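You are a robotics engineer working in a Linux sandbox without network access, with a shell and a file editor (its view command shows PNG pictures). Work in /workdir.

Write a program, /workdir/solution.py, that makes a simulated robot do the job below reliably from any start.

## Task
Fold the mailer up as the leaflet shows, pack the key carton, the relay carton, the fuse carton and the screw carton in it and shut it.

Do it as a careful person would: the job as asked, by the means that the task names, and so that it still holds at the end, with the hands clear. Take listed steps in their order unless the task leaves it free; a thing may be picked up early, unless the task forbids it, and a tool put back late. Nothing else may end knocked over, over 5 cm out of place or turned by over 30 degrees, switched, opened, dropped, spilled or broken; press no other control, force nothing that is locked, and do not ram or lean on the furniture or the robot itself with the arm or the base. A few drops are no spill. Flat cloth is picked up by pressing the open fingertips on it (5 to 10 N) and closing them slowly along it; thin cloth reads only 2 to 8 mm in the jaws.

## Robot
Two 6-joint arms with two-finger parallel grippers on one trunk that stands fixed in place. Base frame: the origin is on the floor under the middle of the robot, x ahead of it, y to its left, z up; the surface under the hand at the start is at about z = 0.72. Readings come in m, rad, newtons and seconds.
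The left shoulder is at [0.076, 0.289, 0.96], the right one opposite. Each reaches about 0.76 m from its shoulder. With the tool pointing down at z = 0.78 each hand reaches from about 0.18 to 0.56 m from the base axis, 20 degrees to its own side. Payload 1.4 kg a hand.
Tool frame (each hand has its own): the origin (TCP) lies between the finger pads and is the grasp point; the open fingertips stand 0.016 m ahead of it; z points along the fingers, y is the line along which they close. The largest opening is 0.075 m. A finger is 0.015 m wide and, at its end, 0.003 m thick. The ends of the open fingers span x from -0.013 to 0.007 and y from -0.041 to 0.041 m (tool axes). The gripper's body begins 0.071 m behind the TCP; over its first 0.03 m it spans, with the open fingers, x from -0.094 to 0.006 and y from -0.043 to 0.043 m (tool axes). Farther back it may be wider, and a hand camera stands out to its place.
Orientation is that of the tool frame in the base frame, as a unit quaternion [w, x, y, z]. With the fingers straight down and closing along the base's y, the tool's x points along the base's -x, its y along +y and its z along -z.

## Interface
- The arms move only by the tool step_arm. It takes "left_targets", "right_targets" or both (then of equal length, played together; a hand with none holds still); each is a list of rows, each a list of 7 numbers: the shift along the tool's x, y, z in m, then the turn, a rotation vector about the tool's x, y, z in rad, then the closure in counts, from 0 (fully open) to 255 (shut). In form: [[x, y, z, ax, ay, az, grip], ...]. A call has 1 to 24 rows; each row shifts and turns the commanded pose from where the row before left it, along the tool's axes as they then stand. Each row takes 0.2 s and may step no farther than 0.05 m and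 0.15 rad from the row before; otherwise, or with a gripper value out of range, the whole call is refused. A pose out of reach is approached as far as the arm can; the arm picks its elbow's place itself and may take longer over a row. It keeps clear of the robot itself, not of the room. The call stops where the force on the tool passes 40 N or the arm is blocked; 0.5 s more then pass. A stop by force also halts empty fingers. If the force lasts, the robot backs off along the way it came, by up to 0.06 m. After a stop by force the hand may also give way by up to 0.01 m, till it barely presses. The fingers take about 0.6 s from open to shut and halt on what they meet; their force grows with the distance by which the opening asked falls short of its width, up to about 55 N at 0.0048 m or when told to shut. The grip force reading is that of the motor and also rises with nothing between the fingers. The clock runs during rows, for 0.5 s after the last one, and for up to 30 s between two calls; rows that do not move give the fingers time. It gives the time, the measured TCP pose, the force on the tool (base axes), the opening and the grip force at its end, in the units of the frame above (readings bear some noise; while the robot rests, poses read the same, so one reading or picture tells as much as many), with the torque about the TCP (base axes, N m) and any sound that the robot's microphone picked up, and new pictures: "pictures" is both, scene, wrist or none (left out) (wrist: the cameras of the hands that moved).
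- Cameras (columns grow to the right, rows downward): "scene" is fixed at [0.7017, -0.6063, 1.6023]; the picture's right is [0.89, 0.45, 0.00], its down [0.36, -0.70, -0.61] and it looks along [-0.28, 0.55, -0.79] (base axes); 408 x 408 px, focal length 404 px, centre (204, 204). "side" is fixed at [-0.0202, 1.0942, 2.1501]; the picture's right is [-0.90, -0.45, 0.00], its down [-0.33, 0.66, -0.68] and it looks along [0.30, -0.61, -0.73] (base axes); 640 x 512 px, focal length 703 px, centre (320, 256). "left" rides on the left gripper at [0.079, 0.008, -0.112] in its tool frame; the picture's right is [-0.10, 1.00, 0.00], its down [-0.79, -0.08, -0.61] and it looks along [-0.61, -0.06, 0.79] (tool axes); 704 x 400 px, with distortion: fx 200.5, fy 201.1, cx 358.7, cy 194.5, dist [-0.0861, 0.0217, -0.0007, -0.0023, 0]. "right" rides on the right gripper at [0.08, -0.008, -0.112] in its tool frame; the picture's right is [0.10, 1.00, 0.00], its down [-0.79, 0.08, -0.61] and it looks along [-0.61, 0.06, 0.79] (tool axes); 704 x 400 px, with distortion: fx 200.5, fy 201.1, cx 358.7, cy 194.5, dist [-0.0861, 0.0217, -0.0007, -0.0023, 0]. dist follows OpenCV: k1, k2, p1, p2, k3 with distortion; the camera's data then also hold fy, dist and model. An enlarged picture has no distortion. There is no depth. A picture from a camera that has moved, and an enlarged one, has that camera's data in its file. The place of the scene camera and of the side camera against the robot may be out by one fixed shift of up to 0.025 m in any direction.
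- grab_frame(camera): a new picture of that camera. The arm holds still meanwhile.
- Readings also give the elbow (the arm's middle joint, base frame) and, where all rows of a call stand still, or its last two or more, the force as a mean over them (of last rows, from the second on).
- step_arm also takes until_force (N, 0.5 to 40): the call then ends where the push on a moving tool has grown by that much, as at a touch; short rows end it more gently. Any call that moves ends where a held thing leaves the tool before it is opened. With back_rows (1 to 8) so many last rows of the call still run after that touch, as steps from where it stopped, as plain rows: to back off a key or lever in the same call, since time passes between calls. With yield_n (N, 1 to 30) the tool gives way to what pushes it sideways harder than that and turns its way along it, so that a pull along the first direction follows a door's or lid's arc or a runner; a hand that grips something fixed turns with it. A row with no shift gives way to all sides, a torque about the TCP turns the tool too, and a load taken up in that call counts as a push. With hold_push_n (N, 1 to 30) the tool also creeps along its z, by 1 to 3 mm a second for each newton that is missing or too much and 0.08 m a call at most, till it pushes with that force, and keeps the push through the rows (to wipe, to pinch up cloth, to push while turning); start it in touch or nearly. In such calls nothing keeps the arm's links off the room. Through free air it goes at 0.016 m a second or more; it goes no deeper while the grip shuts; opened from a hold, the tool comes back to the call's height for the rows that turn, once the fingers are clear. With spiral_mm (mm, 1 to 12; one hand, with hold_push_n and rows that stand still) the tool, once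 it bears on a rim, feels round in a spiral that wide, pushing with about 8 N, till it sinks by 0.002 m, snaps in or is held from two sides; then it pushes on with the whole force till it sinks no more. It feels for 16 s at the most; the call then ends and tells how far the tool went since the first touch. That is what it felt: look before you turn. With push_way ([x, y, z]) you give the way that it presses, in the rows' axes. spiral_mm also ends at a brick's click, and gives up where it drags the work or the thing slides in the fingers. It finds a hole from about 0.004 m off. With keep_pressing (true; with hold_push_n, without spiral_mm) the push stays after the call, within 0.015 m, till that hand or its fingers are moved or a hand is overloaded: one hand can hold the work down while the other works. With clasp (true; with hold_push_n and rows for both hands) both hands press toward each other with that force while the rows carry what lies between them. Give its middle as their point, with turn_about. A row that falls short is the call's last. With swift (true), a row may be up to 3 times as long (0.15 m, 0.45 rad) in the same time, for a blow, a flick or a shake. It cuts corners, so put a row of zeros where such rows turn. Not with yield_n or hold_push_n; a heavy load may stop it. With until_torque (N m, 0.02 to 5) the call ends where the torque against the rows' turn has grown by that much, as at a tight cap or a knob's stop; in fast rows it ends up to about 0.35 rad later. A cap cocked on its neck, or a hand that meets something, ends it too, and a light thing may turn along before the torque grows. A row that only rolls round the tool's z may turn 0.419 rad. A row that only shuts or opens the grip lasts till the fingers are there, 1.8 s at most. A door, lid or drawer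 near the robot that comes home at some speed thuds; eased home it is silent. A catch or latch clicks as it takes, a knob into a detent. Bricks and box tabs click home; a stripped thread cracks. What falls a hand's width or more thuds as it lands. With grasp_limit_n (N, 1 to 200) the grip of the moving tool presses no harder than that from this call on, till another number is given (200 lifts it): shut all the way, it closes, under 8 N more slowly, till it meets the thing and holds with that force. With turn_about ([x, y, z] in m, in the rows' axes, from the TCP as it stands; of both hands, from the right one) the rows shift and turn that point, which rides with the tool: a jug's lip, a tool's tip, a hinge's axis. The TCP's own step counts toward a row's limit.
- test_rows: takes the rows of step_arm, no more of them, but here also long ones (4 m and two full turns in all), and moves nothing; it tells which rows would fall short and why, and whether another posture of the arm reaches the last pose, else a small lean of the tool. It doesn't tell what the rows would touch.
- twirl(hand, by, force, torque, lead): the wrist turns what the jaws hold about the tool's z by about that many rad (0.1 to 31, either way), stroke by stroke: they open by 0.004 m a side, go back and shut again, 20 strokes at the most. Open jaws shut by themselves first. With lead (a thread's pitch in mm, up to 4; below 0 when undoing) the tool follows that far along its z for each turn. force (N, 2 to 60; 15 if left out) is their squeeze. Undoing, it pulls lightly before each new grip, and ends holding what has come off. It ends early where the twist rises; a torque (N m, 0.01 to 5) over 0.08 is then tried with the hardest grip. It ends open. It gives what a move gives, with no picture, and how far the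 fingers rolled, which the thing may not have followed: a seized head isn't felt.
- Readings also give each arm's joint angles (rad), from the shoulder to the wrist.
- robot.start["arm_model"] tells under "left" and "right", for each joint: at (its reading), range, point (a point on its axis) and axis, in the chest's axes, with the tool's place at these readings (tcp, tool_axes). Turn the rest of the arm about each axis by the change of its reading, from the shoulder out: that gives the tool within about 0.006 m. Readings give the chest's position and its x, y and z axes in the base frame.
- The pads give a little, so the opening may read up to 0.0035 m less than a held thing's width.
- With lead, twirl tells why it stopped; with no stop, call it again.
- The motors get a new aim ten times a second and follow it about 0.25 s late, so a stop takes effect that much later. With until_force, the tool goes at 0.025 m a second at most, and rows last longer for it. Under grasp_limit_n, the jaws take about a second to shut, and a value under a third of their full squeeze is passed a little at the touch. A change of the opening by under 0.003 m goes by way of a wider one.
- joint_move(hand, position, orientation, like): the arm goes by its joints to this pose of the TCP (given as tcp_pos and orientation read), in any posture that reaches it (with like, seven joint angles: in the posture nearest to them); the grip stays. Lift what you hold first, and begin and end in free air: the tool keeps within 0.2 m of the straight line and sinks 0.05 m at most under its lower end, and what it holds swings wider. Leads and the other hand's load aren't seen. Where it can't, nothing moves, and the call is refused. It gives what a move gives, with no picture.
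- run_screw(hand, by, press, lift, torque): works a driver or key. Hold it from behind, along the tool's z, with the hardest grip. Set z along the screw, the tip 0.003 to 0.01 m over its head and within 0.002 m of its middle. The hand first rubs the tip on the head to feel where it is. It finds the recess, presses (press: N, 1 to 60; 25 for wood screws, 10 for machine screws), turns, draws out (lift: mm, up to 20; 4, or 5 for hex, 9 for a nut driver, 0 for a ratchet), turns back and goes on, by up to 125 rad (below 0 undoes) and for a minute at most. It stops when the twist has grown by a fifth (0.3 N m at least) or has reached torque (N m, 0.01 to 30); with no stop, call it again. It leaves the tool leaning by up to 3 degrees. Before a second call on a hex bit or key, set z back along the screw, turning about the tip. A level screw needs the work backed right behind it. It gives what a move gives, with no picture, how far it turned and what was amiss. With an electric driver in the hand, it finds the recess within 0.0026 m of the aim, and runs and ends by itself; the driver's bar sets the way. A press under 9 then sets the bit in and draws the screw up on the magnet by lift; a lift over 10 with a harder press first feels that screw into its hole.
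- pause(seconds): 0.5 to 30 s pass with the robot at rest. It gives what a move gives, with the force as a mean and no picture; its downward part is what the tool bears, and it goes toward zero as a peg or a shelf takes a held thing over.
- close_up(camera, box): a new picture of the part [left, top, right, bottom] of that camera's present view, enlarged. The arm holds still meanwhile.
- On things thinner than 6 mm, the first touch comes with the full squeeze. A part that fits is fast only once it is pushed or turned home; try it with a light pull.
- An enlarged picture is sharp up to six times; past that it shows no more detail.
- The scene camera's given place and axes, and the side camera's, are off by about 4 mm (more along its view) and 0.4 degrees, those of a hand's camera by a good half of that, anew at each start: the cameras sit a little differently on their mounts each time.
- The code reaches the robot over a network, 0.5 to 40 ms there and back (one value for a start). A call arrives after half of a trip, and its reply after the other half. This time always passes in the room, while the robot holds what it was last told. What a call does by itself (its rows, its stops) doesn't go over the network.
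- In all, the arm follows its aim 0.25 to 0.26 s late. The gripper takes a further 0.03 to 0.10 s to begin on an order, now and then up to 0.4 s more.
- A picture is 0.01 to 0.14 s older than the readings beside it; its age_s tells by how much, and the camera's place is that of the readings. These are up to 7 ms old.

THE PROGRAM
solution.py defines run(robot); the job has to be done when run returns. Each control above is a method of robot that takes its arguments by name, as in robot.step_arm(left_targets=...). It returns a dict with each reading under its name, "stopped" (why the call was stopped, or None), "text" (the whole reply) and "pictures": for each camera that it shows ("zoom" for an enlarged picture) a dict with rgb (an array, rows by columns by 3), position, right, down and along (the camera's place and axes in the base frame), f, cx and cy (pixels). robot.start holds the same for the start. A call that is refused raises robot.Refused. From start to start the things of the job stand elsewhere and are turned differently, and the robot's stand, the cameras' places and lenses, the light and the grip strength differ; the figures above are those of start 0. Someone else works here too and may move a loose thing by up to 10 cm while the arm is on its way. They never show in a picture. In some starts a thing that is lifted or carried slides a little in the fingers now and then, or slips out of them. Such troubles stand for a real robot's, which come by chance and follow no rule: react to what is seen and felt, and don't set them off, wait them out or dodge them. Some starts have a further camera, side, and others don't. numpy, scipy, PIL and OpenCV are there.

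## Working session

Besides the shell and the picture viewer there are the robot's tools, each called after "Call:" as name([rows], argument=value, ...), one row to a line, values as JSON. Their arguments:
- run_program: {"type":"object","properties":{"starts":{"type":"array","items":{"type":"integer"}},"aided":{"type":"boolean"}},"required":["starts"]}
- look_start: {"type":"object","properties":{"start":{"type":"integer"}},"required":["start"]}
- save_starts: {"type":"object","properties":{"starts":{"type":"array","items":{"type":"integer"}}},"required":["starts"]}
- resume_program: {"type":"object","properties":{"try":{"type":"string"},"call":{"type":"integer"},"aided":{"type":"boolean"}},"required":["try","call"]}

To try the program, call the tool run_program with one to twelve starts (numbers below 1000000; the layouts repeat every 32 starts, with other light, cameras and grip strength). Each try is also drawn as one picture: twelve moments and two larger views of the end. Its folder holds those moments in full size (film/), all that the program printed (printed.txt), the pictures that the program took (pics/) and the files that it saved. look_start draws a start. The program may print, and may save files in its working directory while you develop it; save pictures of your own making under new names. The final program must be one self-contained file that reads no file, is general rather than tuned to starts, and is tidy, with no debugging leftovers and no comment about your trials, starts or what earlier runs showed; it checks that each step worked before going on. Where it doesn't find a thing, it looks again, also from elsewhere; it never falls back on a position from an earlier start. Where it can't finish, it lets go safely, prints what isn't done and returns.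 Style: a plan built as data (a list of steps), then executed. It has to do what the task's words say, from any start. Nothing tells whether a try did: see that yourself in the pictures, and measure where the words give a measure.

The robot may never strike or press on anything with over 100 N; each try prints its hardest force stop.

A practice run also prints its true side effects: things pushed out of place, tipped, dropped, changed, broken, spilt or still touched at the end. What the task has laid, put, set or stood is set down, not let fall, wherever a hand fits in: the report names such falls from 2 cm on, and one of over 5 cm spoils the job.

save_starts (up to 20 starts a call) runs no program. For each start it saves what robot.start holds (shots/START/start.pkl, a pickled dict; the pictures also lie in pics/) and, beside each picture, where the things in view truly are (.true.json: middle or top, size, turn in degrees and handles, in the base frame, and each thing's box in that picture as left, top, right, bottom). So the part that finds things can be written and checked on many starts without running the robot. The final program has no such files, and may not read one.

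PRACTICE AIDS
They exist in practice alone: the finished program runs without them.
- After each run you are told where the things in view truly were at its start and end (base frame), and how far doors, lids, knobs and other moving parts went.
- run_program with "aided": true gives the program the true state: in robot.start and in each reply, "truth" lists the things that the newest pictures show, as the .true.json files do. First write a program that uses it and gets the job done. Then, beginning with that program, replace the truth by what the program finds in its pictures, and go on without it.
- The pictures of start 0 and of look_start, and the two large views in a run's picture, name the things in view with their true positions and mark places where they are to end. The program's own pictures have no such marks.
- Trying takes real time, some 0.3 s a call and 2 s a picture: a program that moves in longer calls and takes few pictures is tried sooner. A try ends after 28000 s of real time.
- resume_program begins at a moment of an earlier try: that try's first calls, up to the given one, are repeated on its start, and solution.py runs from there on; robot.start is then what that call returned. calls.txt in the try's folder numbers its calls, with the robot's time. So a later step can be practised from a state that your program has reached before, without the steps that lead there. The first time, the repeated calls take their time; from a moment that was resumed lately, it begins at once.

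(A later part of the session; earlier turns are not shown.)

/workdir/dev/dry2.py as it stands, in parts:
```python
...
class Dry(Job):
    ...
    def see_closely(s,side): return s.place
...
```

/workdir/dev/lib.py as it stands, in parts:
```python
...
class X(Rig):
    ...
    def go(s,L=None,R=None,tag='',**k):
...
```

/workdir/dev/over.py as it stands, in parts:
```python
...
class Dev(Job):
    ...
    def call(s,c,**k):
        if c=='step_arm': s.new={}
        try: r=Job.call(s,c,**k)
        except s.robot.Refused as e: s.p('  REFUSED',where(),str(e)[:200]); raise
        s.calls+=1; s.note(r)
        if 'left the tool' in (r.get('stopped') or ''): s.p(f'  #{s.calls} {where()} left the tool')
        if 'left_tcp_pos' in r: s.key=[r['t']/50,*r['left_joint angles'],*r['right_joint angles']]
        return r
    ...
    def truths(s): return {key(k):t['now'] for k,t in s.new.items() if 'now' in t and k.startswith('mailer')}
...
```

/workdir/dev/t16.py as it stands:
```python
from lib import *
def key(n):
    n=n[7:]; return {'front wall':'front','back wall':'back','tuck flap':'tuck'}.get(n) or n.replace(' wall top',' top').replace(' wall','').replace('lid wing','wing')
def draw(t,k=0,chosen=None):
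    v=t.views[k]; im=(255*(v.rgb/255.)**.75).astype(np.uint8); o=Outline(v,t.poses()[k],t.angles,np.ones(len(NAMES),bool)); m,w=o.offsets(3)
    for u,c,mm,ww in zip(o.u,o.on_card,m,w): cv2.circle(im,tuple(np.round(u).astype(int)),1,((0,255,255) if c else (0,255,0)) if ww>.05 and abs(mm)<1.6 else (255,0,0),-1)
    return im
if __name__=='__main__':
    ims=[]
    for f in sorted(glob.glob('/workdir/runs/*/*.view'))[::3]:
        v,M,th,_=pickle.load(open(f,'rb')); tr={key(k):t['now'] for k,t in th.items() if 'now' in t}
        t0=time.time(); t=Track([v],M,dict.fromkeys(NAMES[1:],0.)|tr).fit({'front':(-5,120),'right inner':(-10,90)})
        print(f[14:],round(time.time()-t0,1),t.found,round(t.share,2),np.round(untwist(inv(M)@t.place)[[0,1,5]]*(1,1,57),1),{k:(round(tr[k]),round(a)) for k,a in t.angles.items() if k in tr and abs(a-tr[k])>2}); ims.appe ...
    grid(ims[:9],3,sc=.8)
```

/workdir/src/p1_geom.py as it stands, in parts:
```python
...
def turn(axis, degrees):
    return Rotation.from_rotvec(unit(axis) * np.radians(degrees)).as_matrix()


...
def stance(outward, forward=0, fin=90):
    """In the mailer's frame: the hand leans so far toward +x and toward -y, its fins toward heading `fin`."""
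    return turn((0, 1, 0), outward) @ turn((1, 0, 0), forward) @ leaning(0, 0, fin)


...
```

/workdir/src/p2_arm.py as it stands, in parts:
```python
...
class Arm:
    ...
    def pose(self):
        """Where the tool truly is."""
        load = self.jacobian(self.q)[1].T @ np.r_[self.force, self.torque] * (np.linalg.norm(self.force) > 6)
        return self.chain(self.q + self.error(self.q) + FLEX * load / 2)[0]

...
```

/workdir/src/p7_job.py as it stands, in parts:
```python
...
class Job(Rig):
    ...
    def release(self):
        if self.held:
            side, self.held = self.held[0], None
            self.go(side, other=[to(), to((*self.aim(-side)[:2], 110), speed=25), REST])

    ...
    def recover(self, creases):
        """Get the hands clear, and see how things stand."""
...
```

```bash
cd /workdir; cat src/p2_arm.py src/p6_rig.py; grep -n "^def \|^class " src/p1_geom.py src/p3_mailer.py
```

```text
# ---------------------------------------------------------------- arms

JOINTS = [0, 1, 3, 4, 5, 6]
STIFFNESS = np.array([80, 80, 80, 10, 10, 10]) * 1e3      # N mm / rad
FLEX = np.array([.5, .5, 4, 4, 4, 4]) * 1e-6              # rad / N mm, beyond the encoders
DRAG = np.array([4, 13, 8, 6, 8, 6]) * 1e-3               # rad by which friction holds a joint back
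SHOULDER_TORQUE = 9600                                    # N mm; with more, the arm counts as blocked
MOST_BIAS = np.array([.03, .03, .03, .12, .1, .05])
LINK_MASS = np.array([1.3, 1, .45, .4, .65])
SHOULDER = np.array([60, 300])                            # the left arm's upright axis
OPEN = 75.0
TIP = np.array([1., 0, 16])


def read_pose(reply, hand):
    w, x, y, z = reply[hand + '_orientation']
    return frame(np.array(reply[hand + '_tcp_pos']) * 1e3, Rotation.from_quat([x, y, z, w]).as_matrix())


class Arm:
    """One arm: its kinematics, what calibration adds to them, and the command that it holds."""

    def __init__(self, start, hand):
        model, chest = start['arm_model'][hand], np.array(start['chest position'])
        self.hand, self.side = hand, 1 if hand == 'right' else -1
        self.at, self.range = np.array(model['at'])[JOINTS], np.array(model['range'])[JOINTS]
        self.points, self.axes = (np.array(model['point'])[JOINTS] + chest) * 1e3, unit(np.array(model['axis'])[JOINTS])
        self.home = frame((np.array(model['tcp']) + chest) * 1e3, Rotation.from_matrix(np.array(model['tool_axes']).T).as_matrix())
        self.skew = [np.cross(np.eye(3), a) for a in self.axes]
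        self.nominal_mount = frame((79.5, -7.75 * self.side, -111.3),
                                   Rotation.from_euler('xyz', (-37.74, 0, 90 - 5.585 * self.side), degrees=True).as_matrix())
        self.mount, self.offset, self.gain = self.nominal_mount, np.zeros(6), np.zeros(6)
        self.way, self.opening, self.tip, self.adrift = np.zeros(6), OPEN, TIP, False
        self.read(start)
        self.restart(start)

    def read(self, reply):
        self.q = np.array(reply[self.hand + '_joint angles'])[JOINTS]
        self.gap = reply[self.hand + '_finger_gap'] * 1e3
        self.force, self.torque = np.array(reply[self.hand + '_force']), np.array(reply[self.hand + '_torque']) * 1e3

    def restart(self, reply):
        """Take up the command from where the arm stands."""
        self.sent, self.aim, self.goal = read_pose(reply, self.hand), self.pose(), self.q.copy()
        self.push, self.bias = np.zeros(3), np.zeros(6)

    def chain(self, q):
        R, p, axes, points = np.eye(3), np.zeros(3), [], []
        for d, axis, point, K in zip(q - self.at, self.axes, self.points, self.skew):
            axes.append(R @ axis)
            points.append(R @ point + p)
            R = R @ (np.eye(3) + np.sin(d) * K + (1 - np.cos(d)) * K @ K)
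            p = points[-1] - R @ point
        return frame(p, R) @ self.home, np.array(axes), np.array(points)

    def jacobian(self, q):
        T, axes, points = self.chain(q)
        return T, np.vstack([np.cross(axes, T[:3, 3] - points).T, axes.T])

    def gravity(self, q):
        T, A, P = self.chain(q)
        centres = np.array([(P[1] + P[2]) / 2, (P[2] + P[3]) / 2, P[4], P[5], apply(T, (-40, 0, -80))])
        levers = np.array([np.zeros(3)] + [LINK_MASS[j - 1:] @ (centres[j - 1:] - P[j]) for j in range(1, 6)])
        return 9.81 * (A[:, 1] * levers[:, 0] - A[:, 0] * levers[:, 1])

    def error(self, q):
        """By how much the joints truly stand beyond the readings q."""
        return self.offset + self.gain * (q - self.at) + FLEX * self.gravity(q)

    def pose(self):
        """Where the tool truly is."""
        load = self.jacobian(self.q)[1].T @ np.r_[self.force, self.torque] * (np.linalg.norm(self.force) > 6)
        return self.chain(self.q + self.error(self.q) + FLEX * load / 2)[0]

    def solve(self, T, q):
        """Readings at which the tool is truly at T, and the miss in mm."""
        q = q + self.error(q)
        for _ in range(40):
            A, J = self.jacobian(q)
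            e = np.r_[T[:3, 3] - A[:3, 3], Rotation.from_matrix(T[:3, :3] @ A[:3, :3].T).as_rotvec() * 200]
            if np.abs(e).max() < .05:
                break
            J[3:] *= 200
            d = J.T @ np.linalg.solve(J @ J.T + 100 * np.eye(6), e)
            q = q + d * min(1, .5 / np.abs(d).max())
            q[2] = max(q[2], .3)
        return q - self.error(q - self.error(q)), np.abs(e).max()

    def room(self, q):
        """How far, in rad, the joints are from their stops and the elbow from straight."""
        return min((q - self.range[:, 0]).min(), (self.range[:, 1] - q).min(), q[2] - .4)

    def reach(self, T):
        q, miss = self.solve(T, self.at)
        return self.room(q) if miss < 1 else -1 - miss / 100

    def nearest(self, T):
        """Readings within the joints' ranges that put the tip where T has it, with the tool turned as nearly as can be."""
        def miss(q):
            A = inv(T) @ self.chain(q + self.error(q))[0]
            return np.r_[apply(A, self.tip) - self.tip, untwist(A)[3:] * 25]
        bounds = np.maximum(self.range[:, 0], (-9, -9, .4, -9, -9, -9)) + .05, self.range[:, 1] - .05
        return least_squares(miss, np.clip(self.goal, *bounds), bounds=bounds, max_nfev=20).x

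    def legs(self, A, B):
        """The way between two poses of the tip, split in two where the wrist has far to roll."""
        if np.trace(A[:3, :3].T @ B[:3, :3]) > 0:
            return [(A, B)]
        q = self.solve(B @ frame(-self.tip), self.at)[0]
        middle = frame((A[:3, 3] + B[:3, 3]) / 2, self.chain((q + self.goal) / 2)[0][:3, :3])
        return [(A, middle), (middle, B)]

    def steer(self):
        """Lean the command against what keeps the tool off its aim."""
        lag = self.goal - self.solve(self.pose(), self.q)[0]
        self.bias = np.clip(self.bias + .7 * lag, -MOST_BIAS, MOST_BIAS)

    def command(self, T, push):
        """The pose to send so that the soft joints bring the tool to T with its tip pushing so."""
        q, miss = self.solve(T, self.goal)
        q = q if miss < 1 and self.room(q) > .05 else self.nearest(T)
        self.way, self.goal = np.clip(self.way + (q - self.goal) / .002, -1, 1), q
        A, J = self.jacobian(q)
        torque = J.T @ np.r_[push, np.cross(A[:3, :3] @ self.tip, push)]
        torque *= min(1, SHOULDER_TORQUE / (abs(torque[1]) + 1))
        return self.chain(np.clip(q + self.way * DRAG + self.bias + torque * (1 / STIFFNESS + FLEX / 2), *(self.range + (.02, -.02)).T))[0]

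# ---------------------------------------------------------------- moving


class Trouble(Exception):
    """A step cannot be done."""


def to(p=None, R=None, push=(0, 0, 0), opening=None, tip=None, speed=None):
    """A waypoint: where the tool's point `tip` goes, the tool's orientation, its push in N and the opening."""
    return dict(p=p, R=R, push=np.array(push, float), opening=opening, tip=tip, speed=speed)


def as_list(path):
    return path if isinstance(path, list) else [path]


def row_between(A, B, opening):
    v = untwist(inv(A) @ B)
    return [*map(float, v[:3] / 1e3), *map(float, v[3:]), int(round(255 * (1 - opening / OPEN)))]


def in_rows(sent, script):
    """The script, a list of {hand: (pose, opening)}, with steps put in where a row would be too long."""
    rows = []
    for order in script:
        steps = [untwist(inv(sent[h]) @ T) for h, (T, _) in order.items()]
        n = int(max(max(np.linalg.norm(v[:3]) / 49, np.linalg.norm(v[3:]) / .148) for v in steps)) + 1
        rows += [{h: (blend(sent[h], T, i / n), opening) for h, (T, opening) in order.items()} for i in range(1, n + 1)]
        sent = {h: T for h, (T, _) in order.items()}
    return rows


class Rig:
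    """The robot: both arms, moved along waypoints, and its cameras."""

    def __init__(self, robot):
        self.robot = robot
        self.arms = {h: Arm(robot.start, h) for h in HANDS}
        self.clicks, self.stopped = 0, False

    def call(self, control, **arguments):
        reply = getattr(self.robot, control)(**arguments)
        if 'left_tcp_pos' in reply:
            for arm in self.arms.values():
                arm.read(reply)
            self.clicks += reply['text'].partition('heard:')[2].count('click')
        return reply

    def views(self, reply):
        return [View(picture, self.arms.get(name)) for name, picture in reply['pictures'].items()]

    def look(self, *cameras):
        return [self.views(self.call('grab_frame', camera=c))[0] for c in cameras]

    def orders(self, arm, path, place, speed, spin):
        """The commanded poses and openings, row by row, that take one arm along its waypoints."""
        orders = []
        for point in path:
            arm.tip = arm.tip if point['tip'] is None else np.array(point['tip'], float)
            arm.opening = arm.opening if point['opening'] is None else point['opening']
            A, push = arm.aim @ frame(arm.tip), place[:3, :3] @ point['push']
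            B = frame(A[:3, 3] if point['p'] is None else apply(place, point['p']),
                      A[:3, :3] if point['R'] is None else place[:3, :3] @ point['R'])
            for A, B in arm.legs(A, B):
                v = untwist(inv(A) @ B)
                n = int(max(np.linalg.norm(v[:3]) / (point['speed'] or speed), np.linalg.norm(v[3:]) / spin,
                            np.linalg.norm(push - arm.push) / 4) * .999) + 1
                for t in np.arange(1, n + 1) / n:
                    arm.aim = blend(A, B, t) @ frame(-arm.tip)
                    orders.append((arm.command(arm.aim, arm.push + (push - arm.push) * t), arm.opening))
                arm.push = push
        return orders

    def move(self, place, paths, speed=35, spin=.13, wait=1, **options):
        """Play waypoints, given per hand in the frame `place`; speed and spin are per row."""
        orders = {h: self.orders(self.arms[h], as_list(p), place, speed, spin) for h, p in paths.items()}
        self.play([{h: o[min(i, len(o) - 1)] for h, o in orders.items()} for i in range(max(map(len, orders.values())) + wait)], **options)

    def play(self, script, carrying=False, **options):
        """Send the script. A stop because card has left a finger is passed over, unless a hand is carrying."""
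        while script:
            sent = {h: arm.sent for h, arm in self.arms.items()}
            script, self.stopped = in_rows(sent, script), True
            rows = {h + '_targets': [row_between(A, *order[h]) for A, order in zip([sent[h]] + [order[h][0] for order in script], script[:24])]
                    for h in script[0]}
            reply = self.call('step_arm', **rows, **options)
            slip = re.search(r'row (\d+).*left the tool', reply['stopped'] or '')
            if slip and not carrying:
                script = [{h: (sent[h], arm.opening) for h, arm in self.arms.items()} | order for order in script[int(slip[1]):] or script[-1:]]
                for hand, arm in self.arms.items():
                    arm.sent, arm.adrift = read_pose(reply, hand), True
            elif reply['stopped'] or 'out of reach' in reply['text']:
                raise Trouble(reply['stopped'] or 'a pose was out of reach')
            else:
                for hand, (T, _) in script[:24][-1].items():
                    self.arms[hand].sent = T
                script, self.stopped = script[24:], False

    def anchor(self):
        """After a stop the arms hold commands that are known only roughly: give them exact ones. For free air only."""
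        for hand, arm in self.arms.items():
            if arm.adrift:
                x, y, z, w = Rotation.from_matrix(arm.sent[:3, :3]).as_quat()
                self.call('joint_move', hand=hand, position=list(map(float, arm.sent[:3, 3] / 1e3)), orientation=list(map(float, (w, x, y, z))))
                arm.adrift = False

    def draw_back(self):
        """Stop pushing, let go and draw both hands back."""
        reply = self.call('pause', seconds=.5)
        for arm in self.arms.values():
            if self.stopped:
                arm.restart(reply)
            arm.bias, arm.adrift = np.zeros(6), arm.adrift or self.stopped
        self.move(np.eye(4), {h: to() for h in HANDS})
        self.move(np.eye(4), {h: to(opening=min(a.gap + 20, OPEN) * (a.gap > 1)) for h, a in self.arms.items()}, wait=2, grasp_limit_n=200)
        self.move(np.eye(4), {h: to(apply(a.aim, a.tip - (0, 0, 30)) + (0, 0, 45)) for h, a in self.arms.items()}, speed=12)
        self.anchor()
src/p1_geom.py:18:def sin(a):
src/p1_geom.py:22:def cos(a):
src/p1_geom.py:26:def unit(v):
src/p1_geom.py:31:def turn(axis, degrees):
src/p1_geom.py:35:def frame(p=(0, 0, 0), R=np.eye(3)):
src/p1_geom.py:41:def flat_frame(x, y, yaw, z=BENCH):
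src/p1_geom.py:45:def yaw_of(T):
src/p1_geom.py:49:def wrap(a, period=360):
src/p1_geom.py:53:def inv(T):
src/p1_geom.py:57:def apply(T, P):
src/p1_geom.py:61:def twist(v):
src/p1_geom.py:65:def untwist(T):
src/p1_geom.py:69:def blend(A, B, t):
src/p1_geom.py:73:def tool(z, fin):
src/p1_geom.py:80:def leaning(tilt, toward, fin):
src/p1_geom.py:85:def stance(outward, forward=0, fin=90):
src/p1_geom.py:90:def lookup(table, key):
src/p3_mailer.py:7:def mirrored(outline):
src/p3_mailer.py:11:def make_panels():
src/p3_mailer.py:41:def panel_frames(angles):
src/p3_mailer.py:51:def on_crease(name, m):
src/p3_mailer.py:60:def make_edges(step=4):
```

```bash
cd /workdir; cat src/p8b_cartons.py src/p8d_shut.py
```

```text
# ---------------------------------------------------------------- steps: the cartons

GRASP_HEIGHT = 4
BERTHS = {'key': (0, 34, 20), 'relay': (-43, -14, 10), 'fuse': (7, -14, 10), 'screw': (50, -14, 10)}
UPRIGHT = [frame((0, 0, GRASP_HEIGHT), leaning(0, 0, fin)) @ frame(-TIP) for fin in (0, 180)]
LEANING = [frame((0, 0, GRASP_HEIGHT + tilt / 10), leaning(tilt, fin + back, fin)) @ frame(-TIP)
           for tilt in (12, 24, 34) for fin in (0, 180, 90, 270) for back in (0, 180)]


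def raised(T, z):
    """The tool's pose T drawn back along the fingers till it is z higher."""
    return T @ frame((0, 0, z / T[2, 2]))


def tool_to(T, **more):
    return to(apply(T, TIP), T[:3, :3], tip=TIP, **more)


def grasp_width(name, grasp):
    return np.abs(grasp[:2, 1]) @ CARTONS[name][:2]


def side_of(T):
    return LEFT if T[1, 3] > 0 else RIGHT


def can_grasp(job, side, name, T, grasp):
    return grasp_width(name, grasp) < 55 and all(reachable(job.arm(side), raised(T @ grasp, z)) for z in (0, 80))


def grasps_for(job, side, name, T, grasps):
    """The grasps by which this hand can take a carton at T, the handiest first."""
    return sorted((G for G in grasps if can_grasp(job, side, name, T, G)), key=lambda G: 10 * G[2, 2] - job.arm(side).reach(T @ G))


def see_carton(job, side, name, T, span=130):
    score, seen = sight_carton(job.look(hand_of(side))[0], name, T[:3, 3], span, T[2, 3])
    return aligned(seen, T) if score + .2 * (distance(aligned(seen, T), T) < 40) > LIKELY else None


def aligned(T, like):
    return T if abs(wrap(yaw_of(T) - yaw_of(like))) < 90 else T @ flat_frame(0, 0, 180, 0)


def pick(job, side, name, grasp):
    """Hover, look again, and take the carton if it still lies there. Tells whether it did."""
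    hand, arm, T, width = hand_of(side), job.arm(side), job.cartons[name], grasp_width(name, grasp)
    job.move(np.eye(4), {hand: [tool_to(raised(T @ grasp, 80), opening=OPEN), tool_to(raised(T @ grasp, 60))]}, wait=2)
    seen = see_carton(job, side, name, T)
    job.cartons[name] = locate(job, name) if seen is None else seen
    if seen is None or distance(job.cartons[name], T) > 45:
        return False
    goal = job.cartons[name] @ grasp
    job.move(np.eye(4), {hand: [tool_to(raised(goal, 30), speed=15, opening=min(width + 30, OPEN)), tool_to(goal, speed=7)]}, wait=2)
    if arm.pose()[2, 3] < goal[2, 3] + 6:
        job.move(np.eye(4), {hand: to(opening=0)}, wait=2, grasp_limit_n=20)
        if abs(arm.gap - width + 1.5) < 4:
            return True
    raise Trouble(f'the {name} carton was missed')


def transfer(job, side, name, grasp, goal, height, aside=(0, 0, 0)):
    """Carry the held carton to `goal` at this height, coming in from `aside`; set it down and let go."""
    hand, arm, width, over = hand_of(side), job.arm(side), grasp_width(name, grasp), raised(goal @ grasp, height)
    job.move(np.eye(4), {hand: [tool_to(raised(arm.aim, height), speed=15), tool_to(frame(aside) @ over), tool_to(over)]}, speed=25, wait=2, carrying=True)
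    if arm.gap < width - 6:
        raise Trouble(f'the {name} carton slipped out')
    expected = arm.pose() @ inv(grasp)
    seen = see_carton(job, side, name, expected, 30)
    if seen is not None:
        shift = inv(expected) @ seen
        goal = goal @ frame((-shift[0, 3] * abs(grasp[1, 1]), -shift[1, 3] * abs(grasp[0, 1]), 0))
    job.cartons[name] = goal
    job.move(np.eye(4), {hand: [tool_to(raised(goal @ grasp, 15), speed=12), tool_to(goal @ grasp, speed=4)]}, wait=2, carrying=True)
    job.move(np.eye(4), {hand: to(opening=width + 11)}, wait=2, grasp_limit_n=200)
    job.move(np.eye(4), {hand: tool_to(raised(arm.aim, max(height, 70)), speed=15)}, wait=2)


def overlaps(job, name, T, area):
    return (job.bench.stamp([rectangle(T, *CARTONS[name][:2])]) & area).any()


def parking_places(job, name, area, taker, grasps):
    """Free places outside the area, nearest first, from which the hand `taker` can take the carton by one of these grasps."""
    bench = job.bench
    others = bench.stamp([rectangle(T, *CARTONS[n][:2]) for n, T in job.cartons.items() if n != name], 30)
    blocked = cv2.dilate(bench.taken.astype(np.uint8), np.ones((11, 13))) | others | area | (bench.points[..., 0] < bench.edge + 20)
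    spots = bench.points[::4, ::4][blocked[::4, ::4] == 0]
    spots = spots[(spots[:, 0] > 215) & (np.linalg.norm(spots - SHOULDER * (1, -taker), axis=1) < (480 if grasps is UPRIGHT else 560))]
    for p in spots[np.argsort(np.linalg.norm(spots - job.cartons[name][:2, 3], axis=1))]:
        for T in (flat_frame(*p, yaw) for yaw in (0, 90, 45, 135)):
            if not overlaps(job, name, T, blocked) and all(
                    any(can_grasp(job, taker, name, flat_frame(p[0] + dx, p[1], yaw_of(T) + dyaw), G) for G in grasps)
                    for dx, dyaw in ((-15, -10), (-15, 10), (15, 0))):
                yield from (T, T @ flat_frame(0, 0, 180, 0))


def parkings(job, name, area):
    """Ways to move a carton out of the area: to where it is easy to take, else hard to take, else to the other hand."""
    T = job.cartons[name]
    for outside, other, grasps in ((area, 1, UPRIGHT), (area, 1, LEANING), (job.bench.stamp(footprint(job.place), 30), -1, UPRIGHT + LEANING)):
        for side in (side_of(T), -side_of(T)):
            holds = grasps_for(job, side, name, T, UPRIGHT + LEANING)[:3]
            for goal in parking_places(job, name, outside, side * other, grasps) if holds else ():
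                yield from ((side, G, goal) for G in holds if can_grasp(job, side, name, goal, G))


def park(job, name, area):
    for _ in range(4):
        side, grasp, goal = next(parkings(job, name, area), (None,) * 3)
        if grasp is None:
            raise Trouble(f'the {name} carton cannot be moved aside')
        if pick(job, side, name, grasp):
            transfer(job, side, name, grasp, goal, 32)
            seen = see_carton(job, side, name, goal)
            job.cartons[name] = locate(job, name) if seen is None else seen
            return
    raise Trouble(f'the {name} carton keeps moving')


def clear(job, name):
    """Move a carton aside if it lies where the blank or the hands will go."""
    area = working_area(job)
    for _ in range(4):
        if not overlaps(job, name, job.cartons[name], cv2.erode(area.astype(np.uint8), np.ones((5, 5)))):
            return
        park(job, name, area)
    raise Trouble(f'the {name} carton is still in the way')


def packed(job, name):
    corners = rectangle(inv(job.place) @ job.cartons[name], *CARTONS[name][:2])
    return (np.abs(corners[:, :2]) < (90, 62)).all()


def pack(job, name):
    """Take a carton from the bench and lay it in its berth."""
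    x, y, tilt = BERTHS[name]
    for _ in range(4):
        if packed(job, name):
            return
        side = side_of(job.cartons[name])
        grasps = grasps_for(job, side, name, job.cartons[name], UPRIGHT)
        if not grasps:
            park(job, name, job.bench.stamp([rectangle(job.place, 330, 260)]))
        elif pick(job, side, name, grasps[0]):
            fins = 180 if x + 10 * side > 0 else 0
            berth = job.place @ frame((x, y, CARD + tilt / 5), stance(0, tilt, fins) @ grasps[0][:3, :3].T)
            transfer(job, side, name, grasps[0], berth, 85, job.place[:3, 0] * (230 * side - x))
            seen = see_carton(job, side, name, job.place @ frame((x, y, CARD)))
            job.go(side, [to((210, -30, 110)), REST])
            job.cartons[name] = berth if seen is None else seen
    raise Trouble(f'the {name} carton is not in the mailer')


# ---------------------------------------------------------------- steps: shutting it

WING_PINCH = (54, 60, 121)


def on_wing(angle, force=0, depth=0, out=0, **more):
    """One finger behind the wing, the other behind the lid."""
    (p, axes), R = on('right wing', (134.4, 182.4, -depth), {'back': 90, 'right wing': angle}), stance(52, 0, 0)
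    opening = (42 * sin(angle) + 14) * (angle > 0)
    return to(p - R[:, 2] * out, R, axes[:, 2] * force, opening, (1, -opening / 2, 16), **more)


def pinch_wing(job, side):
    """With the other hand holding the front wall, fold a wing in and squeeze it flat on the lid."""
    take_front(job, -side, 68, 34, 200)
    job.go(side, [to((230, 20, 150), stance(30, 0, 45), opening=0, tip=TIP), on_wing(0, 0, 22, 50), on_wing(0, 0, 22)], to(push=(0, 0, -10)), wait=2)
    job.go(side, [on_wing(*point) for point in ((0, 0, 12), (15, 1.5, 8), (30, 2, 6), (50, 2.3, 4), (70, 2.5, 2), (90, 2.5),
                                                (105, 2.5), (120, 2), (135, 1), (150,), (163,))], speed=8, wait=2)
    job.go(side, to(WING_PINCH, tip=TIP))
    job.grip(side, 200)
    job.go(side, to(), wait=3)
    if not 4.5 < job.arm(side).gap < 12:
        raise Trouble('the wing is not between the fingers')


def leave_wing(job, side):
    job.go(side, [on_wing(angle) for angle in (150, 135, 120, 100, 80)] + [on_wing(75, out=70, speed=25)], speed=12)


def fold_wing(job, side):
    name = f'{hand_of(side)} wing'
    pinch_wing(job, side)
    leave_wing(job, side)
    job.go(side, REST)
    leave_front(job, -side)
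    job.rest()
    job.see(span('lid', -20, 25) + span(name, 0, 130))
    job.expect(name, 87, 125)


def caging(lid, squeeze=5, swing=2):
    """One finger keeps the tuck flap bent while the other lies on the lid."""
    forward = max(0, lid - 32)
    slant, R = lid - forward, stance(np.interp(lid, (0, 40), (10, 0)), forward, 180)
    opening = 35 * (cos(slant + 22) + sin(slant + 22) * sin(slant) / cos(slant)) + 3
    p, axes = on('tuck', (35, 279.1, 0), {'back': 90, 'lid': lid, 'tuck': 112})
    return to(p, R, axes[:, 2] * squeeze - swing * np.array([0, cos(lid), sin(lid)]), opening, (1, opening / 2, 16))


def fold_tuck(job):
    """While the left hand keeps the lid by its wing, bend the tuck flap over and keep it so."""
    def behind(angle, radius, force=0, way=0):
        return to((30, 61.5 - radius * sin(angle), 182.6 + radius * cos(angle)), stance(*lookup(((0, 20, 12), (90, 10, 5)), angle), 180),
                  (0, -force * cos(way), -force * sin(way)), 54, (1, 27, 16))
    job.expect('lid', -20, 30)
    pinch_wing(job, LEFT)
    leave_front(job, RIGHT)
    job.go(RIGHT, [to((150, 0, 265), stance(20, 15, 150), opening=54, tip=TIP), behind(-12, 84), behind(-24, 48)], to(WING_PINCH), wait=2)
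    angle, force, radius = -15, 4, 43
    for _ in range(18):
        job.go(RIGHT, behind(min(angle + 14, 106), radius, force, angle + 8), to(WING_PINCH, push=(0, force * cos(angle + 8), 0)), speed=8, wait=2)
        ahead, above = 61.5 + 2 * (job.tip(LEFT)[1] - 60) - job.tip(RIGHT)[1], job.tip(RIGHT)[2] - 182.6
        last, angle = angle, np.degrees(np.arctan2(ahead, above))
        if angle > 102:
            break
        force, radius = min(force + (angle - last < 7), 9), np.clip(radius + .6 * (42 - np.hypot(ahead, above)), 36, 56)
    else:
        raise Trouble('the tuck flap does not bend')
    job.go(RIGHT, caging(0), to(WING_PINCH), speed=6, wait=2)
    leave_wing(job, LEFT)
    job.angles.update({'left wing': 103, 'tuck': 111})


def swing_lid(job):
    """With a left fingertip on the side wall, swing the lid down till the tuck flap is behind the front wall."""
    def pin(z, force=0, x=100, **more):
        return to((x, -25, z), stance(42, 0, 10), (0, 0, -force), opening=0, tip=(-4.7, 0, 16), **more)

    def polar(p):
        return np.hypot(p[1] - 61.5, p[2] - 62.9), np.degrees(np.arctan2(61.5 - p[1], p[2] - 62.9))
    job.go(LEFT, pin(100, x=150), wait=2)
    job.see(span('lid', -10, 30), LEFT)
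    job.go(LEFT, [pin(80, speed=15), pin(72, speed=6)], wait=3)
    job.steer(LEFT, [pin(72)])
    job.go(LEFT, [pin(67, 2, speed=3), pin(66, 15)], wait=3)
    if job.tip(LEFT)[2] < 58:
        raise Trouble('the fingertip slipped off the side wall')
    (radius, start), lid, squeeze, swing = polar(caging(0)['p']), 0, 4, 2
    for _ in range(22):
        job.go(RIGHT, caging(min(lid + 9, 70), squeeze, swing), speed=5, wait=2)
        reach, angle = polar(job.tip(RIGHT))
        gain, lid = angle - start - lid, angle - start
        if lid > 68:
            return
        squeeze = np.clip(squeeze + .25 * (reach - radius), 1, 9)
        swing = np.clip(swing + .6 * (gain < min(5, 68 - lid + gain)) - .6 * (gain > 11), 0, 6)
    raise Trouble('the lid does not come down')


def press_lid(job):
    def on_lid(angle, force, forward=0, opening=OPEN, **more):
        p, axes = on('lid', (35, 206, 0), {'back': 90, 'lid': angle})
        return to(p, stance(0, forward, 180), axes[:, 2] * force, opening, (1, -opening / 2, 16), **more)
    job.go(RIGHT, [on_lid(71, 3, 22, 48), on_lid(72, 4, 8, 60), on_lid(74, 5, 0, 72)], speed=5, spin=.08, wait=2)
    job.relax(LEFT)
    job.go(LEFT, [to((100, -25, 68)), to((125, -25, 85), speed=10), REST])
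    for force in (12, 20, 25):
        job.go(RIGHT, [on_lid(80, 6), on_lid(87, 7), on_lid(91, force)], speed=5, wait=3)
        job.go(RIGHT, [on_lid(88, 0), to((90, -20, 140), speed=12)], speed=5)
        job.rest()
        job.angles.update({'lid': 90, 'tuck': 90, 'left wing': 100, 'right wing': 100})
        job.see(span('lid', 0, 95))
        if not 70 < job.angles['lid'] < 87:
            break
        job.go(RIGHT, [to((90, -20, 140), stance(0, 0, 180)), on_lid(55, 0), on_lid(72, 0, speed=8)])
    job.expect('lid', 86, 96)
```

```bash
cd /workdir; cat dev/pin.py; for s in 97 62; do echo == $s; grep -n "pinch_up" runs/092_start$s/trace.txt | head -21 | cut -c1-170; done; ls runs/092_start62/*.st | tr '\n' ' '
```

```text
import re,glob,sys
for f in sorted(glob.glob('/workdir/runs/*/trace.txt')):
    if int(f.split('/')[3][:3])<int(sys.argv[1]): continue
    L=[l for l in open(f) if 'pinch_up' in l and not l.startswith('>>')]; o={}; cur=None; res=[]
    for l in L:
        m=re.search(r'R\[(-?\d+),(-?\d+),(-?\d+)\] e\[(-?\d+),(-?\d+),(-?\d+)\] F\[(-?\d+),(-?\d+),(-?\d+)\]( gap([\d.]+))?',l); v=list(map(int,m.groups()[:9]))
        if 25<v[2]<45: cur=['F' if v[1]<0 else 'W']; res.append(cur)
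        if cur and m[11]: cur.append(f'{m[11]}/z{v[5]}')
    edge=re.search(r'edge(\d+)',open(f).read())
    print(f.split('/')[3],edge and edge[1],' | '.join(' '.join(c) for c in res if c[0] in sys.argv[2]))
== 97
89:#90 142s pinch_up:20 R[41,-49,34] e[1,-1,-1] F[0,0,1] 
90:#92 146s pinch_up:22 R[37,-50,4] e[2,0,0] F[2,-6,24] 
91:#93 152s pinch_up:24 R[35,-49,4] e[1,2,0] F[0,-4,22] gap72.0 
92:#94 154s pinch_up:25 R[37,-52,4] e[3,-2,0] F[0,-7,22] gap71.8 
93:#95 155s pinch_up:26 R[39,-41,-2] e[5,9,-7] F[2,-5,16] gap48.2 
94:#96 157s pinch_up:28 R[37,-51,7] e[2,-1,2] F[0,0,11] 
95:#97 160s pinch_up:29 R[36,-50,61] e[1,0,-1] F[-1,0,0] 
109:#109 176s pinch_up:20 R[42,-48,34] e[2,0,-1] F[-1,0,1] 
110:#111 180s pinch_up:22 R[35,-50,4] e[2,0,-1] F[0,-7,21] 
111:#112 186s pinch_up:24 R[35,-48,5] e[2,2,0] F[1,-5,22] gap71.9 
112:#113 189s pinch_up:25 R[36,-44,4] e[2,6,-1] F[1,-5,19] gap52.2 
113:#114 191s pinch_up:26 R[35,-27,-10] e[2,23,-14] F[0,-4,15] gap14.1 
114:#115 192s pinch_up:28 R[35,-53,7] e[1,-3,1] F[-1,0,9] 
115:#116 195s pinch_up:29 R[36,-49,63] e[2,1,0] F[-1,1,1] 
129:#128 212s pinch_up:20 R[43,-49,34] e[3,0,-1] F[0,0,0] 
130:#130 215s pinch_up:22 R[36,-49,5] e[2,0,0] F[1,-5,21] 
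131:#131 221s pinch_up:24 R[35,-47,5] e[1,2,0] F[-1,-3,21] gap71.2 
132:#132 223s pinch_up:25 R[38,-52,4] e[4,-3,-1] F[0,-7,20] gap71.0 
133:#133 226s pinch_up:26 R[38,-35,-5] e[4,14,-10] F[1,-4,16] gap34.6 
134:#134 228s pinch_up:28 R[36,-51,7] e[2,-2,1] F[-1,2,10] 
135:#135 230s pinch_up:29 R[36,-48,64] e[2,1,1] F[0,1,0] 
== 62
90:#94 150s pinch_up:20 R[40,-49,34] e[0,0,-1] F[1,1,1] 
91:#96 154s pinch_up:22 R[36,-56,0] e[2,-1,-2] F[0,-6,21] 
92:#97 154s pinch_up:24 R[38,-55,2] e[5,-1,1] F[-1,1,1] gap68.4 STOP stopped in row 1 (right hand): the force on the tool passed its limit at 40 N (the readings are from 
93:>>   #97 154s pinch_up:24 R[38,-55,2] e[5,-1,1] F[-1,1,1] gap68.4 STOP stopped in row 1 (right hand): the force on the tool passed its limit at 40 N (the readings are 
107:#111 175s pinch_up:20 R[41,-48,35] e[1,1,0] F[0,1,1] 
108:#113 179s pinch_up:22 R[36,-54,0] e[3,0,-2] F[0,-5,19] 
109:#114 184s pinch_up:24 R[36,-53,-1] e[4,1,-2] F[1,-5,19] gap71.1 
110:#115 187s pinch_up:25 R[37,-56,0] e[4,-3,-2] F[0,-7,18] gap70.8 
111:#116 189s pinch_up:26 R[40,-47,-6] e[7,6,-8] F[1,-8,17] gap51.2 
112:#117 190s pinch_up:28 R[36,-56,3] e[4,-2,0] F[0,1,9] 
113:#118 193s pinch_up:29 R[35,-55,59] e[1,-1,-1] F[-1,1,0] 
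141:#145 241s pinch_up:20 R[40,-49,34] e[0,0,-1] F[0,1,1] 
142:#147 245s pinch_up:22 R[34,-52,0] e[0,1,-1] F[-1,-5,20] 
143:#148 251s pinch_up:24 R[35,-52,0] e[1,2,-2] F[0,-4,19] gap71.1 
144:#149 253s pinch_up:25 R[37,-55,-1] e[3,-2,-2] F[-1,-7,18] gap71.0 
145:#150 255s pinch_up:26 R[39,-48,-4] e[5,6,-6] F[2,-7,18] gap55.1 
146:#151 256s pinch_up:28 R[36,-55,3] e[2,-1,1] F[-1,2,8] 
147:#152 259s pinch_up:29 R[35,-54,60] e[0,0,0] F[0,2,0] 
runs/092_start62/s108.st runs/092_start62/s109.st runs/092_start62/s142.st runs/092_start62/s143.st runs/092_start62/s21.st runs/092_start62/s31.st runs/092_start62/s41.st runs/092_start62/s92.st 
```

```bash
cd /workdir; sed -n 70,92p src/p1_geom.py; sed -n 1,40p src/p3_mailer.py
```

```text
    return A @ twist(untwist(inv(A) @ B) * t)


def tool(z, fin):
    """Orientation with the fingers along z and their fins (the tool's -x) toward `fin`."""
    z = unit(z)
    x = unit(z * (z @ fin) - np.asarray(fin, float))
    return np.column_stack([x, np.cross(z, x), z])


def leaning(tilt, toward, fin):
    """Fingers `tilt` degrees off straight down, tips toward heading `toward`, fins toward heading `fin`."""
    return turn((sin(toward), -cos(toward), 0), tilt) @ tool((0, 0, -1), (cos(fin), sin(fin), 0))


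def stance(outward, forward=0, fin=90):
    """In the mailer's frame: the hand leans so far toward +x and toward -y, its fins toward heading `fin`."""
    return turn((0, 1, 0), outward) @ turn((1, 0, 0), forward) @ leaning(0, 0, fin)


def lookup(table, key):
    table = np.array(table, float)
    return [np.interp(key, table[:, 0], column) for column in table.T[1:]]
# ---------------------------------------------------------------- the mailer
# Its frame: the origin under the middle of the floor, x to the right, y toward the lid.

CARD = 2.8


def mirrored(outline):
    return [(-x, y) for x, y in outline][::-1]


def make_panels():
    """name: (parent, a point of the crease, its direction, outline on the flat blank)."""
    def whole(half):
        return half + mirrored(half)
    ear = [(100, 64.3), (153, 64.3), (157, 68.3), (157, 106), (133, 119.3), (100, 121.7)]
    panels = {
        'floor': (None, None, None, whole([(103.2, -61.5), (103.2, 61.5)])),
        'front': ('floor', (0, -61.5), (-1, 0), whole([(0, -114), (7, -117), (10, -124), (100, -124), (100, -61.5)])[1:]),
        'back': ('floor', (0, 61.5), (1, 0), whole([(100, 61.5), (100, 124.4)])),
        'lid': ('back', (0, 124.4), (1, 0), whole([(92.4, 124.4), (92.4, 244.1)])),
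        'tuck': ('lid', (0, 244.1), (1, 0), whole([(87.3, 244.1), (87.3, 278), (84.5, 288), (77, 296.5), (65, 300)]))}
    for name, parent, outline in (
            ('front ear', 'front', [(x, -y) for x, y in ear][::-1]),
            ('back ear', 'back', ear),
            ('wing', 'lid', [(92.4, 126.7), (106, 130.4), (119, 138.8), (131, 154), (145.4, 176.5), (145.4, 218), (92.4, 236.6)]),
            ('outer', 'floor', [(103.2, -62.7), (166.4, -62.7), (166.4, 62.7), (103.2, 62.7)]),
            ('top', '{} outer', [(166.4, -58.7), (173.2, -58.4), (173.2, 58.4), (166.4, 58.7)]),
            ('inner', '{} top', [(173.2, -58.4), (233.4, -55.7), (233.4, 55.7), (173.2, 58.4)])):
        for side, hand in zip((-1, 1), HANDS):
            panels[f'{hand} {name}'] = (parent.format(hand), (side * outline[0][0], 0), (0, -side),
                                        outline if side > 0 else mirrored(outline))
    return panels


PANELS = make_panels()
NAMES = list(PANELS)
SLOTS = [[(x + dx, y + dy) for dx, dy in ((-2.1, -12.7), (-2.1, 12.7), (2.1, 12.7), (2.1, -12.7))]
         for x in (-96.5, 96.5) for y in (-31.8, 31.8)]
```

```bash
cd /workdir; cat > dev/e1.py <<'EOF'
from over import *
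def trial(job,spot,outward,R,tip_x,pivot,press,grip,dip,rolls=(-2.5,-6,-9,-9,-9),name='front',slow=.008):
    def rolled(angle): return turn((-sin(outward), cos(outward), 0), angle) @ R
    way = np.array([cos(outward), sin(outward), 0])
    p, push, finger = np.array([*spot, 2]) - 1.5 * way, (0, 0, -press) - 6 * way, -np.sign(R[:, 1] @ way)
    job.go(RIGHT, to(p + (0, 0, 33), rolled(dip), opening=OPEN, tip=(tip_x, 39 * finger, 16)), wait=2)
    place = job.see_closely(RIGHT)
    job.go(RIGHT, [to(p + (0, 0, 7), speed=10), to(p + (0, 0, .5), push=(0, 0, -1), speed=3), to(push=(0, 0, -5)),
                   to(p, push=(0, 0, -12)), to(push=push)], place=place, wait=2)
    def st():
        a=job.arm(RIGHT); A=inv(place)@a.pose(); y=A[:3,1]*-finger; g=a.gap; gf=job.r['right_grasp_force']
        job.call('grab_frame',camera='scene'); return f"h{np.degrees(np.arcsin(y[2])):.1f}/g{g:.1f}/w{job.truths()[name]:.1f}"
    o=[st()]
    job.go(RIGHT, to(push=push, opening=0), place=place, grasp_limit_n=grip); o.append(f"f{job.r['right_grasp_force']:.0f} "+st())
    for i,r in enumerate(rolls):
        job.go(RIGHT, [to(p, rolled(r), push, tip=(tip_x, pivot * finger, 16))], place=place, spin=slow if i==0 else .05); o.append(st())
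        if job.arm(RIGHT).gap<60: break
    else: job.go(RIGHT, [to(p, rolled(0), push)], place=place, spin=.05)
    job.go(RIGHT, to(p + (0, 0, 1), push=(0, 0, -10), opening=OPEN), place=place, wait=3, grasp_limit_n=200)
    job.go(RIGHT, [to(p + (0, 0, 18) + 3 * way, speed=12), to(p + (0, 0, 58), R)], place=place)
    job.call('grab_frame',camera='scene'); o.append(f"end{job.truths()[name]:.1f}")
    return ' '.join(o)
def exp(robot,V):
    job=Dev(robot,False); job.release()
    job.go(RIGHT, to((40, -50, 100), stance(0, 0, 180), tip=TIP, opening=OPEN))
    for label,kw in V:
        a=dict(spot=(40,-50),outward=-90,R=stance(0,0,180),tip_x=1,pivot=35,press=20,grip=11,dip=1.6)|kw
        try: job.p(label,trial(job,**a))
        except Trouble as e: job.p(label,'ERR',str(e)[:80]); job.recover([])
EOF
cat > solution.py <<'EOF'
import sys; sys.path.insert(0,'/workdir/dev')
from e1 import *
def run(robot): exp(robot,[('base',{}),('dip4',dict(dip=4)),('dip6',dict(dip=6)),('dip4g16',dict(dip=4,grip=16,press=24)),('dip4g7',dict(dip=4,grip=7)),
  ('lean25',dict(R=stance(25,0,180),tip_x=-5,dip=3)),('lean-25',dict(R=stance(-25,0,180),tip_x=6,dip=3)),('base',{})])
EOF
ls runs/092_start97/*.st | tr '\n' ' '; grep -n "^==" runs/092_start97/trace.txt | head -12; sed -n 84,89p runs/092_start97/trace.txt | cut -c1-150
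```

```text
runs/092_start97/s106.st runs/092_start97/s107.st runs/092_start97/s125.st runs/092_start97/s126.st runs/092_start97/s21.st runs/092_start97/s31.st runs/092_start97/s41.st runs/092_start97/s51.st runs/092_start97/s88.st 1:== 0 find the mailer and the cartons
13:== 1 choose the working place
15:== 2 clear the way of the key carton
16:== 3 clear the way of the relay carton
28:== 4 clear the way of the fuse carton
40:== 5 clear the way of the screw carton
52:== 6 slide the blank to the working place
87:== 7 fold the front wall up
104:== 6 slide the blank to the working place
107:== 7 fold the front wall up
124:== 6 slide the blank to the working place
127:== 7 fold the front wall up
>>   see#87 0.96/674 mv[3,-7],0.7 d[-3,-5],-0.3 
#88 138s slide:174 R[199,-33,119] e[-1,-1,-1] F[-1,2,0] L[-200,-29,119] e[0,-1,-1] F[-1,2,1] 
>> 6 slide #51 138s
== 7 fold the front wall up
#89 141s fold_front:54 R[41,-49,99] e[1,1,-1] F[0,0,0] 
#90 142s pinch_up:20 R[41,-49,34] e[1,-1,-1] F[0,0,1] 
```

Call:
resume_program(try="092_start97", call=88, aided=true)

```text
start 97: the program ran to its end; ended at 318 s after 147 calls; force stops 0; side effects: none; picture: runs/093_start97/film.png
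truly, at the start (base frame, m): mailer middle [0.371, -0.068, 0.721], turned 26.0 degrees; key carton middle [0.3, 0.309, 0.728], turned -125.0 degrees; mailer inside top [0.37, -0.064, 0.723], turned 26.0 degrees; relay carton middle [0.448, 0.264, 0.73], turned 140.0 degrees; fuse carton middle [0.485, -0.236, 0.728], turned 113.0 degrees; screw carton middle [0.416, -0.372, 0.728], turned 98.0 degrees; mailer right lid wing middle [0.395, 0.149, 0.721], turned to 0.0 degrees (shut 90.0, open 0.0); mailer lid middle [0.292, 0.098, 0.721], turned to -0.0 degrees (shut 90.0, open 0.0); mailer tuck flap middle [0.254, 0.177, 0.721], turned to -0.0 degrees (shut 90.0, open 0.0); mailer right back ear middle [0.447, 0.07, 0.721], turned to 0.0 degrees (shut 90.0, open 0.0); mailer back wall middle [0.331, 0.016, 0.721], turned to -0.0 degrees (shut 90.0, open 0.0); mailer left outer wall middle [0.25, -0.126, 0.721], turned to 0.0 degrees (shut 90.0, open 0.0); mailer left front ear middle [0.296, -0.206, 0.721], turned to -0.0 degrees (shut 90.0, open 0.0); mailer left wall top middle [0.218, -0.142, 0.721], turned to 0.0 degrees (shut 90.0, open 0.0); mailer left lid wing middle [0.187, 0.049, 0.721], turned to 0.0 degrees (shut 90.0, open 0.0); mailer right outer wall middle [0.493, -0.01, 0.721], turned to 0.0 degrees (shut 90.0, open 0.0)
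truly, at the end (base frame, m): mailer middle [0.394, -0.075, 0.722], turned -89.0 degrees; key carton middle [0.3, 0.309, 0.728], turned -125.0 degrees; mailer inside top [0.398, -0.075, 0.723], turned -89.0 degrees; relay carton middle [0.462, 0.282, 0.73], turned 137.0 degrees; fuse carton middle [0.505, -0.387, 0.728], turned -179.0 degrees; screw carton middle [0.42, -0.461, 0.728], turned 90.0 degrees; mailer front wall middle [0.302, -0.076, 0.722], turned to 0.9 degrees (shut 90.0, open 0.0); mailer right front ear middle [0.305, -0.204, 0.722], turned to 0.1 degrees (shut 90.0, open 0.0); mailer left inner wall middle [0.391, 0.129, 0.722], turned to 0.1 degrees (shut 90.0, open 0.0); mailer left wall top middle [0.391, 0.095, 0.722], turned to -0.0 degrees (shut 90.0, open 0.0); mailer right outer wall middle [0.397, -0.21, 0.722], turned to 0.1 degrees (shut 90.0, open 0.0); mailer left outer wall middle [0.392, 0.06, 0.722], turned to 0.0 degrees (shut 90.0, open 0.0); mailer left front ear middle [0.3, 0.051, 0.722], turned to 0.0 degrees (shut 90.0, open 0.0); mailer right wall top middle [0.397, -0.245, 0.722], turned to 0.0 degrees (shut 90.0, open 0.0); mailer back wall middle [0.487, -0.073, 0.722], turned to 0.0 degrees (shut 90.0, open 0.0); mailer right inner wall middle [0.398, -0.279, 0.722], turned to -0.0 degrees (shut 90.0, open 0.0)
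truly, parts that move: mailer right lid wing turns from 90 (shut) to 0 (open) degrees: 0 at the start, 0 to 0 on the way, 0 at the end; mailer lid turns from 90 (shut) to 0 (open) degrees: -0 at the start, -0 to -0 on the way, 0 at the end; mailer tuck flap turns from 90 (shut) to 0 (open) degrees: -0 at the start, -0 to 0.1 on the way, 0.1 at the end; mailer right back ear turns from 90 (shut) to 0 (open) degrees: 0 at the start, 0 to 0.1 on the way, 0.1 at the end; mailer back wall turns from 90 (shut) to 0 (open) degrees: -0 at the start, -0.1 to -0 on the way, 0 at the end; mailer left outer wall turns from 90 (shut) to 0 (open) degrees: 0 at the start, 0 to 0 on the way, 0 at the end; mailer left front ear turns from 90 (shut) to 0 (open) degrees: -0 at the start, -0 to -0 on the way, 0 at the end; mailer left wall top turns from 90 (shut) to 0 (open) degrees: 0 at the start, -0.1 to 0.2 on the way, -0 at the end
```

```bash
cd /workdir; cat runs/$(ls runs | tail -1)/log.txt | cut -c1-250
```

```text
resumed 092_start97/s88.key 0.0
base h-1.3/g74.6/w0.0 f11 h-1.5/g71.9/w0.0 h2.9/g71.7/w5.0 h6.4/g71.7/w9.1 h7.7/g47.5/w0.1 end0.1
dip4 h-2.3/g74.4/w0.1 f8 h-2.3/g68.9/w0.0 h3.2/g68.2/w6.1 h6.8/g68.1/w10.1 h10.0/g67.8/w13.6 h9.9/g67.8/w13.6 h9.9/g67.8/w13.6 end0.8
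dip6 h-4.6/g74.6/w0.2 f10 h-2.8/g57.4/w0.1 h4.5/g57.5/w6.9 end0.1
dip4g16 h-2.2/g74.6/w0.1 f14 h-2.3/g68.8/w0.2 h3.2/g68.6/w6.3 h6.4/g68.9/w9.9 h9.7/g68.4/w13.7 h9.8/g68.4/w13.9 h9.9/g68.4/w13.9 end0.8
dip4g7 h-2.3/g74.4/w0.8 f5 h-2.4/g69.6/w0.7 h3.1/g69.3/w6.7 h6.7/g69.1/w10.8 h9.5/g69.0/w13.9 h9.5/g69.0/w13.9 h9.5/g69.0/w13.9 end0.7
lean25 h-1.7/g74.9/w0.7 f7 h-1.6/g73.0/w0.7 h3.3/g70.5/w6.8 h6.6/g69.9/w10.5 h10.0/g68.6/w14.2 h9.9/g68.6/w14.2 h10.0/g68.6/w14.2 end0.7
lean-25 h-2.1/g74.9/w0.3 f14 h-2.2/g74.3/w0.3 h1.7/g74.1/w4.8 h5.4/g73.3/w9.3 h8.2/g73.7/w12.8 h8.1/g73.7/w12.8 h8.1/g73.7/w12.8 end0.9
base h-1.3/g74.6/w0.9 f12 h-1.3/g73.7/w0.9 h2.7/g73.6/w5.5 h6.4/g73.4/w9.9 h9.1/g73.1/w13.4 h9.2/g73.1/w13.5 h9.2/g73.1/w13.5 end0.9
```

```bash
cd /workdir; cat dev/sub.py; python3 dev/pin.py 88 FW | cut -c1-150 | tail -14; for s in 108 74 82 54; do grep -A3 "^7 fold_front" runs/092_start$s/log.txt | cut -c1-170 | head -4; done
```

```text
def sub(f,*pairs):
    p='/workdir/src/'+f; s=open(p).read()
    for a,b in pairs:
        assert a in s,(f,a); s=s.replace(a,b)
    open(p,'w').write(s)
def cut(f,a,b,new):
    p='/workdir/src/'+f; s=open(p).read(); i=s.index(a); j=s.index(b,i+1) if b else len(s); open(p,'w').write(s[:i]+new+s[j:])
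091_start76 328 
092_start108 328 F 70.5/z-1 70.1/z-1 59.1/z-4 | W 70.7/z1 68.8/z0 65.2/z0
092_start37 168 F 73.9/z0 73.5/z0 68.9/z-1 | W 64.8/z0 64.2/z0 60.6/z0
092_start53 282 F 69.2/z0 69.4/z0 65.7/z-1 | W 66.2/z2 66.2/z1 61.5/z-1
092_start54 172 F 71.6/z-1 71.4/z-1 45.9/z-7 | F 71.9/z-1 71.4/z-1 67.1/z-1 | W 66.5/z-1 66.4/z-1 62.3/z-2
092_start62 168 F 68.4/z1 | F 71.1/z-2 70.8/z-2 51.2/z-8 | F 71.1/z-2 71.0/z-2 55.1/z-6
092_start70 328 F 72.0/z0 71.7/z0 66.7/z-2 | W 63.2/z1 63.2/z0 56.5/z-3
092_start71 188 F 71.7/z1 71.4/z0 67.8/z0 | W 68.2/z2 68.1/z1 63.6/z1
092_start74 268 F 67.9/z-1 67.4/z-2 58.7/z-6 | W 67.0/z-3 66.7/z-3 58.5/z-4
092_start79 232 F 69.3/z2 | F 70.7/z-1 70.7/z-1 66.3/z-1 | W 68.2/z0 68.0/z1 64.9/z0
092_start82 128 F 68.3/z0 67.6/z0 25.4/z-13 | W 69.1/z-1 69.0/z0 63.1/z-1
092_start93 182 F 69.7/z0 69.8/z-1 65.6/z-2 | W 66.1/z0 66.0/z-1 60.8/z-3 | W
092_start97 122 F 72.0/z0 71.8/z0 48.2/z-7 | F 71.9/z0 52.2/z-1 14.1/z-14 | F 71.2/z0 71.0/z-1 34.6/z-10
093_start97 None 
7 fold_front #81 182s
  see#124 0.76/577 mv[-1,0],0.1 d[-3,2],0.4 B28 lbe-1 rbe-2(0) 
8 start_back #105 230s
  see#145 0.47/352+ mv[0,0],0.0 B28 lbe-1 rbe-2 
7 fold_front #56 146s
  see#99 0.87/648 mv[-1,0],0.2 d[3,-11],-0.8 B27 lbe-1 rbe-2 
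8 start_back #80 195s
  see#120 0.44/343+ mv[0,0],0.0 B27 lbe-1 rbe-2 
7 fold_front() #71-80 FAIL the edge slipped from the fingers
    F14  d[9,-1],-1.1
  see#89 0.96/650 mv[0,0],0.1 d[9,-1],-1.0 F14 lfe-0 rfe-0 
6 slide #89 162s
7 fold_front() #72-81 FAIL the edge slipped from the fingers
    F6  d[3,-8],-0.7
  see#90 0.98/656 mv[1,-1],-0.1 d[4,-9],-0.8 F7 lfe-0 rfe-0 
6 slide #90 156s
```

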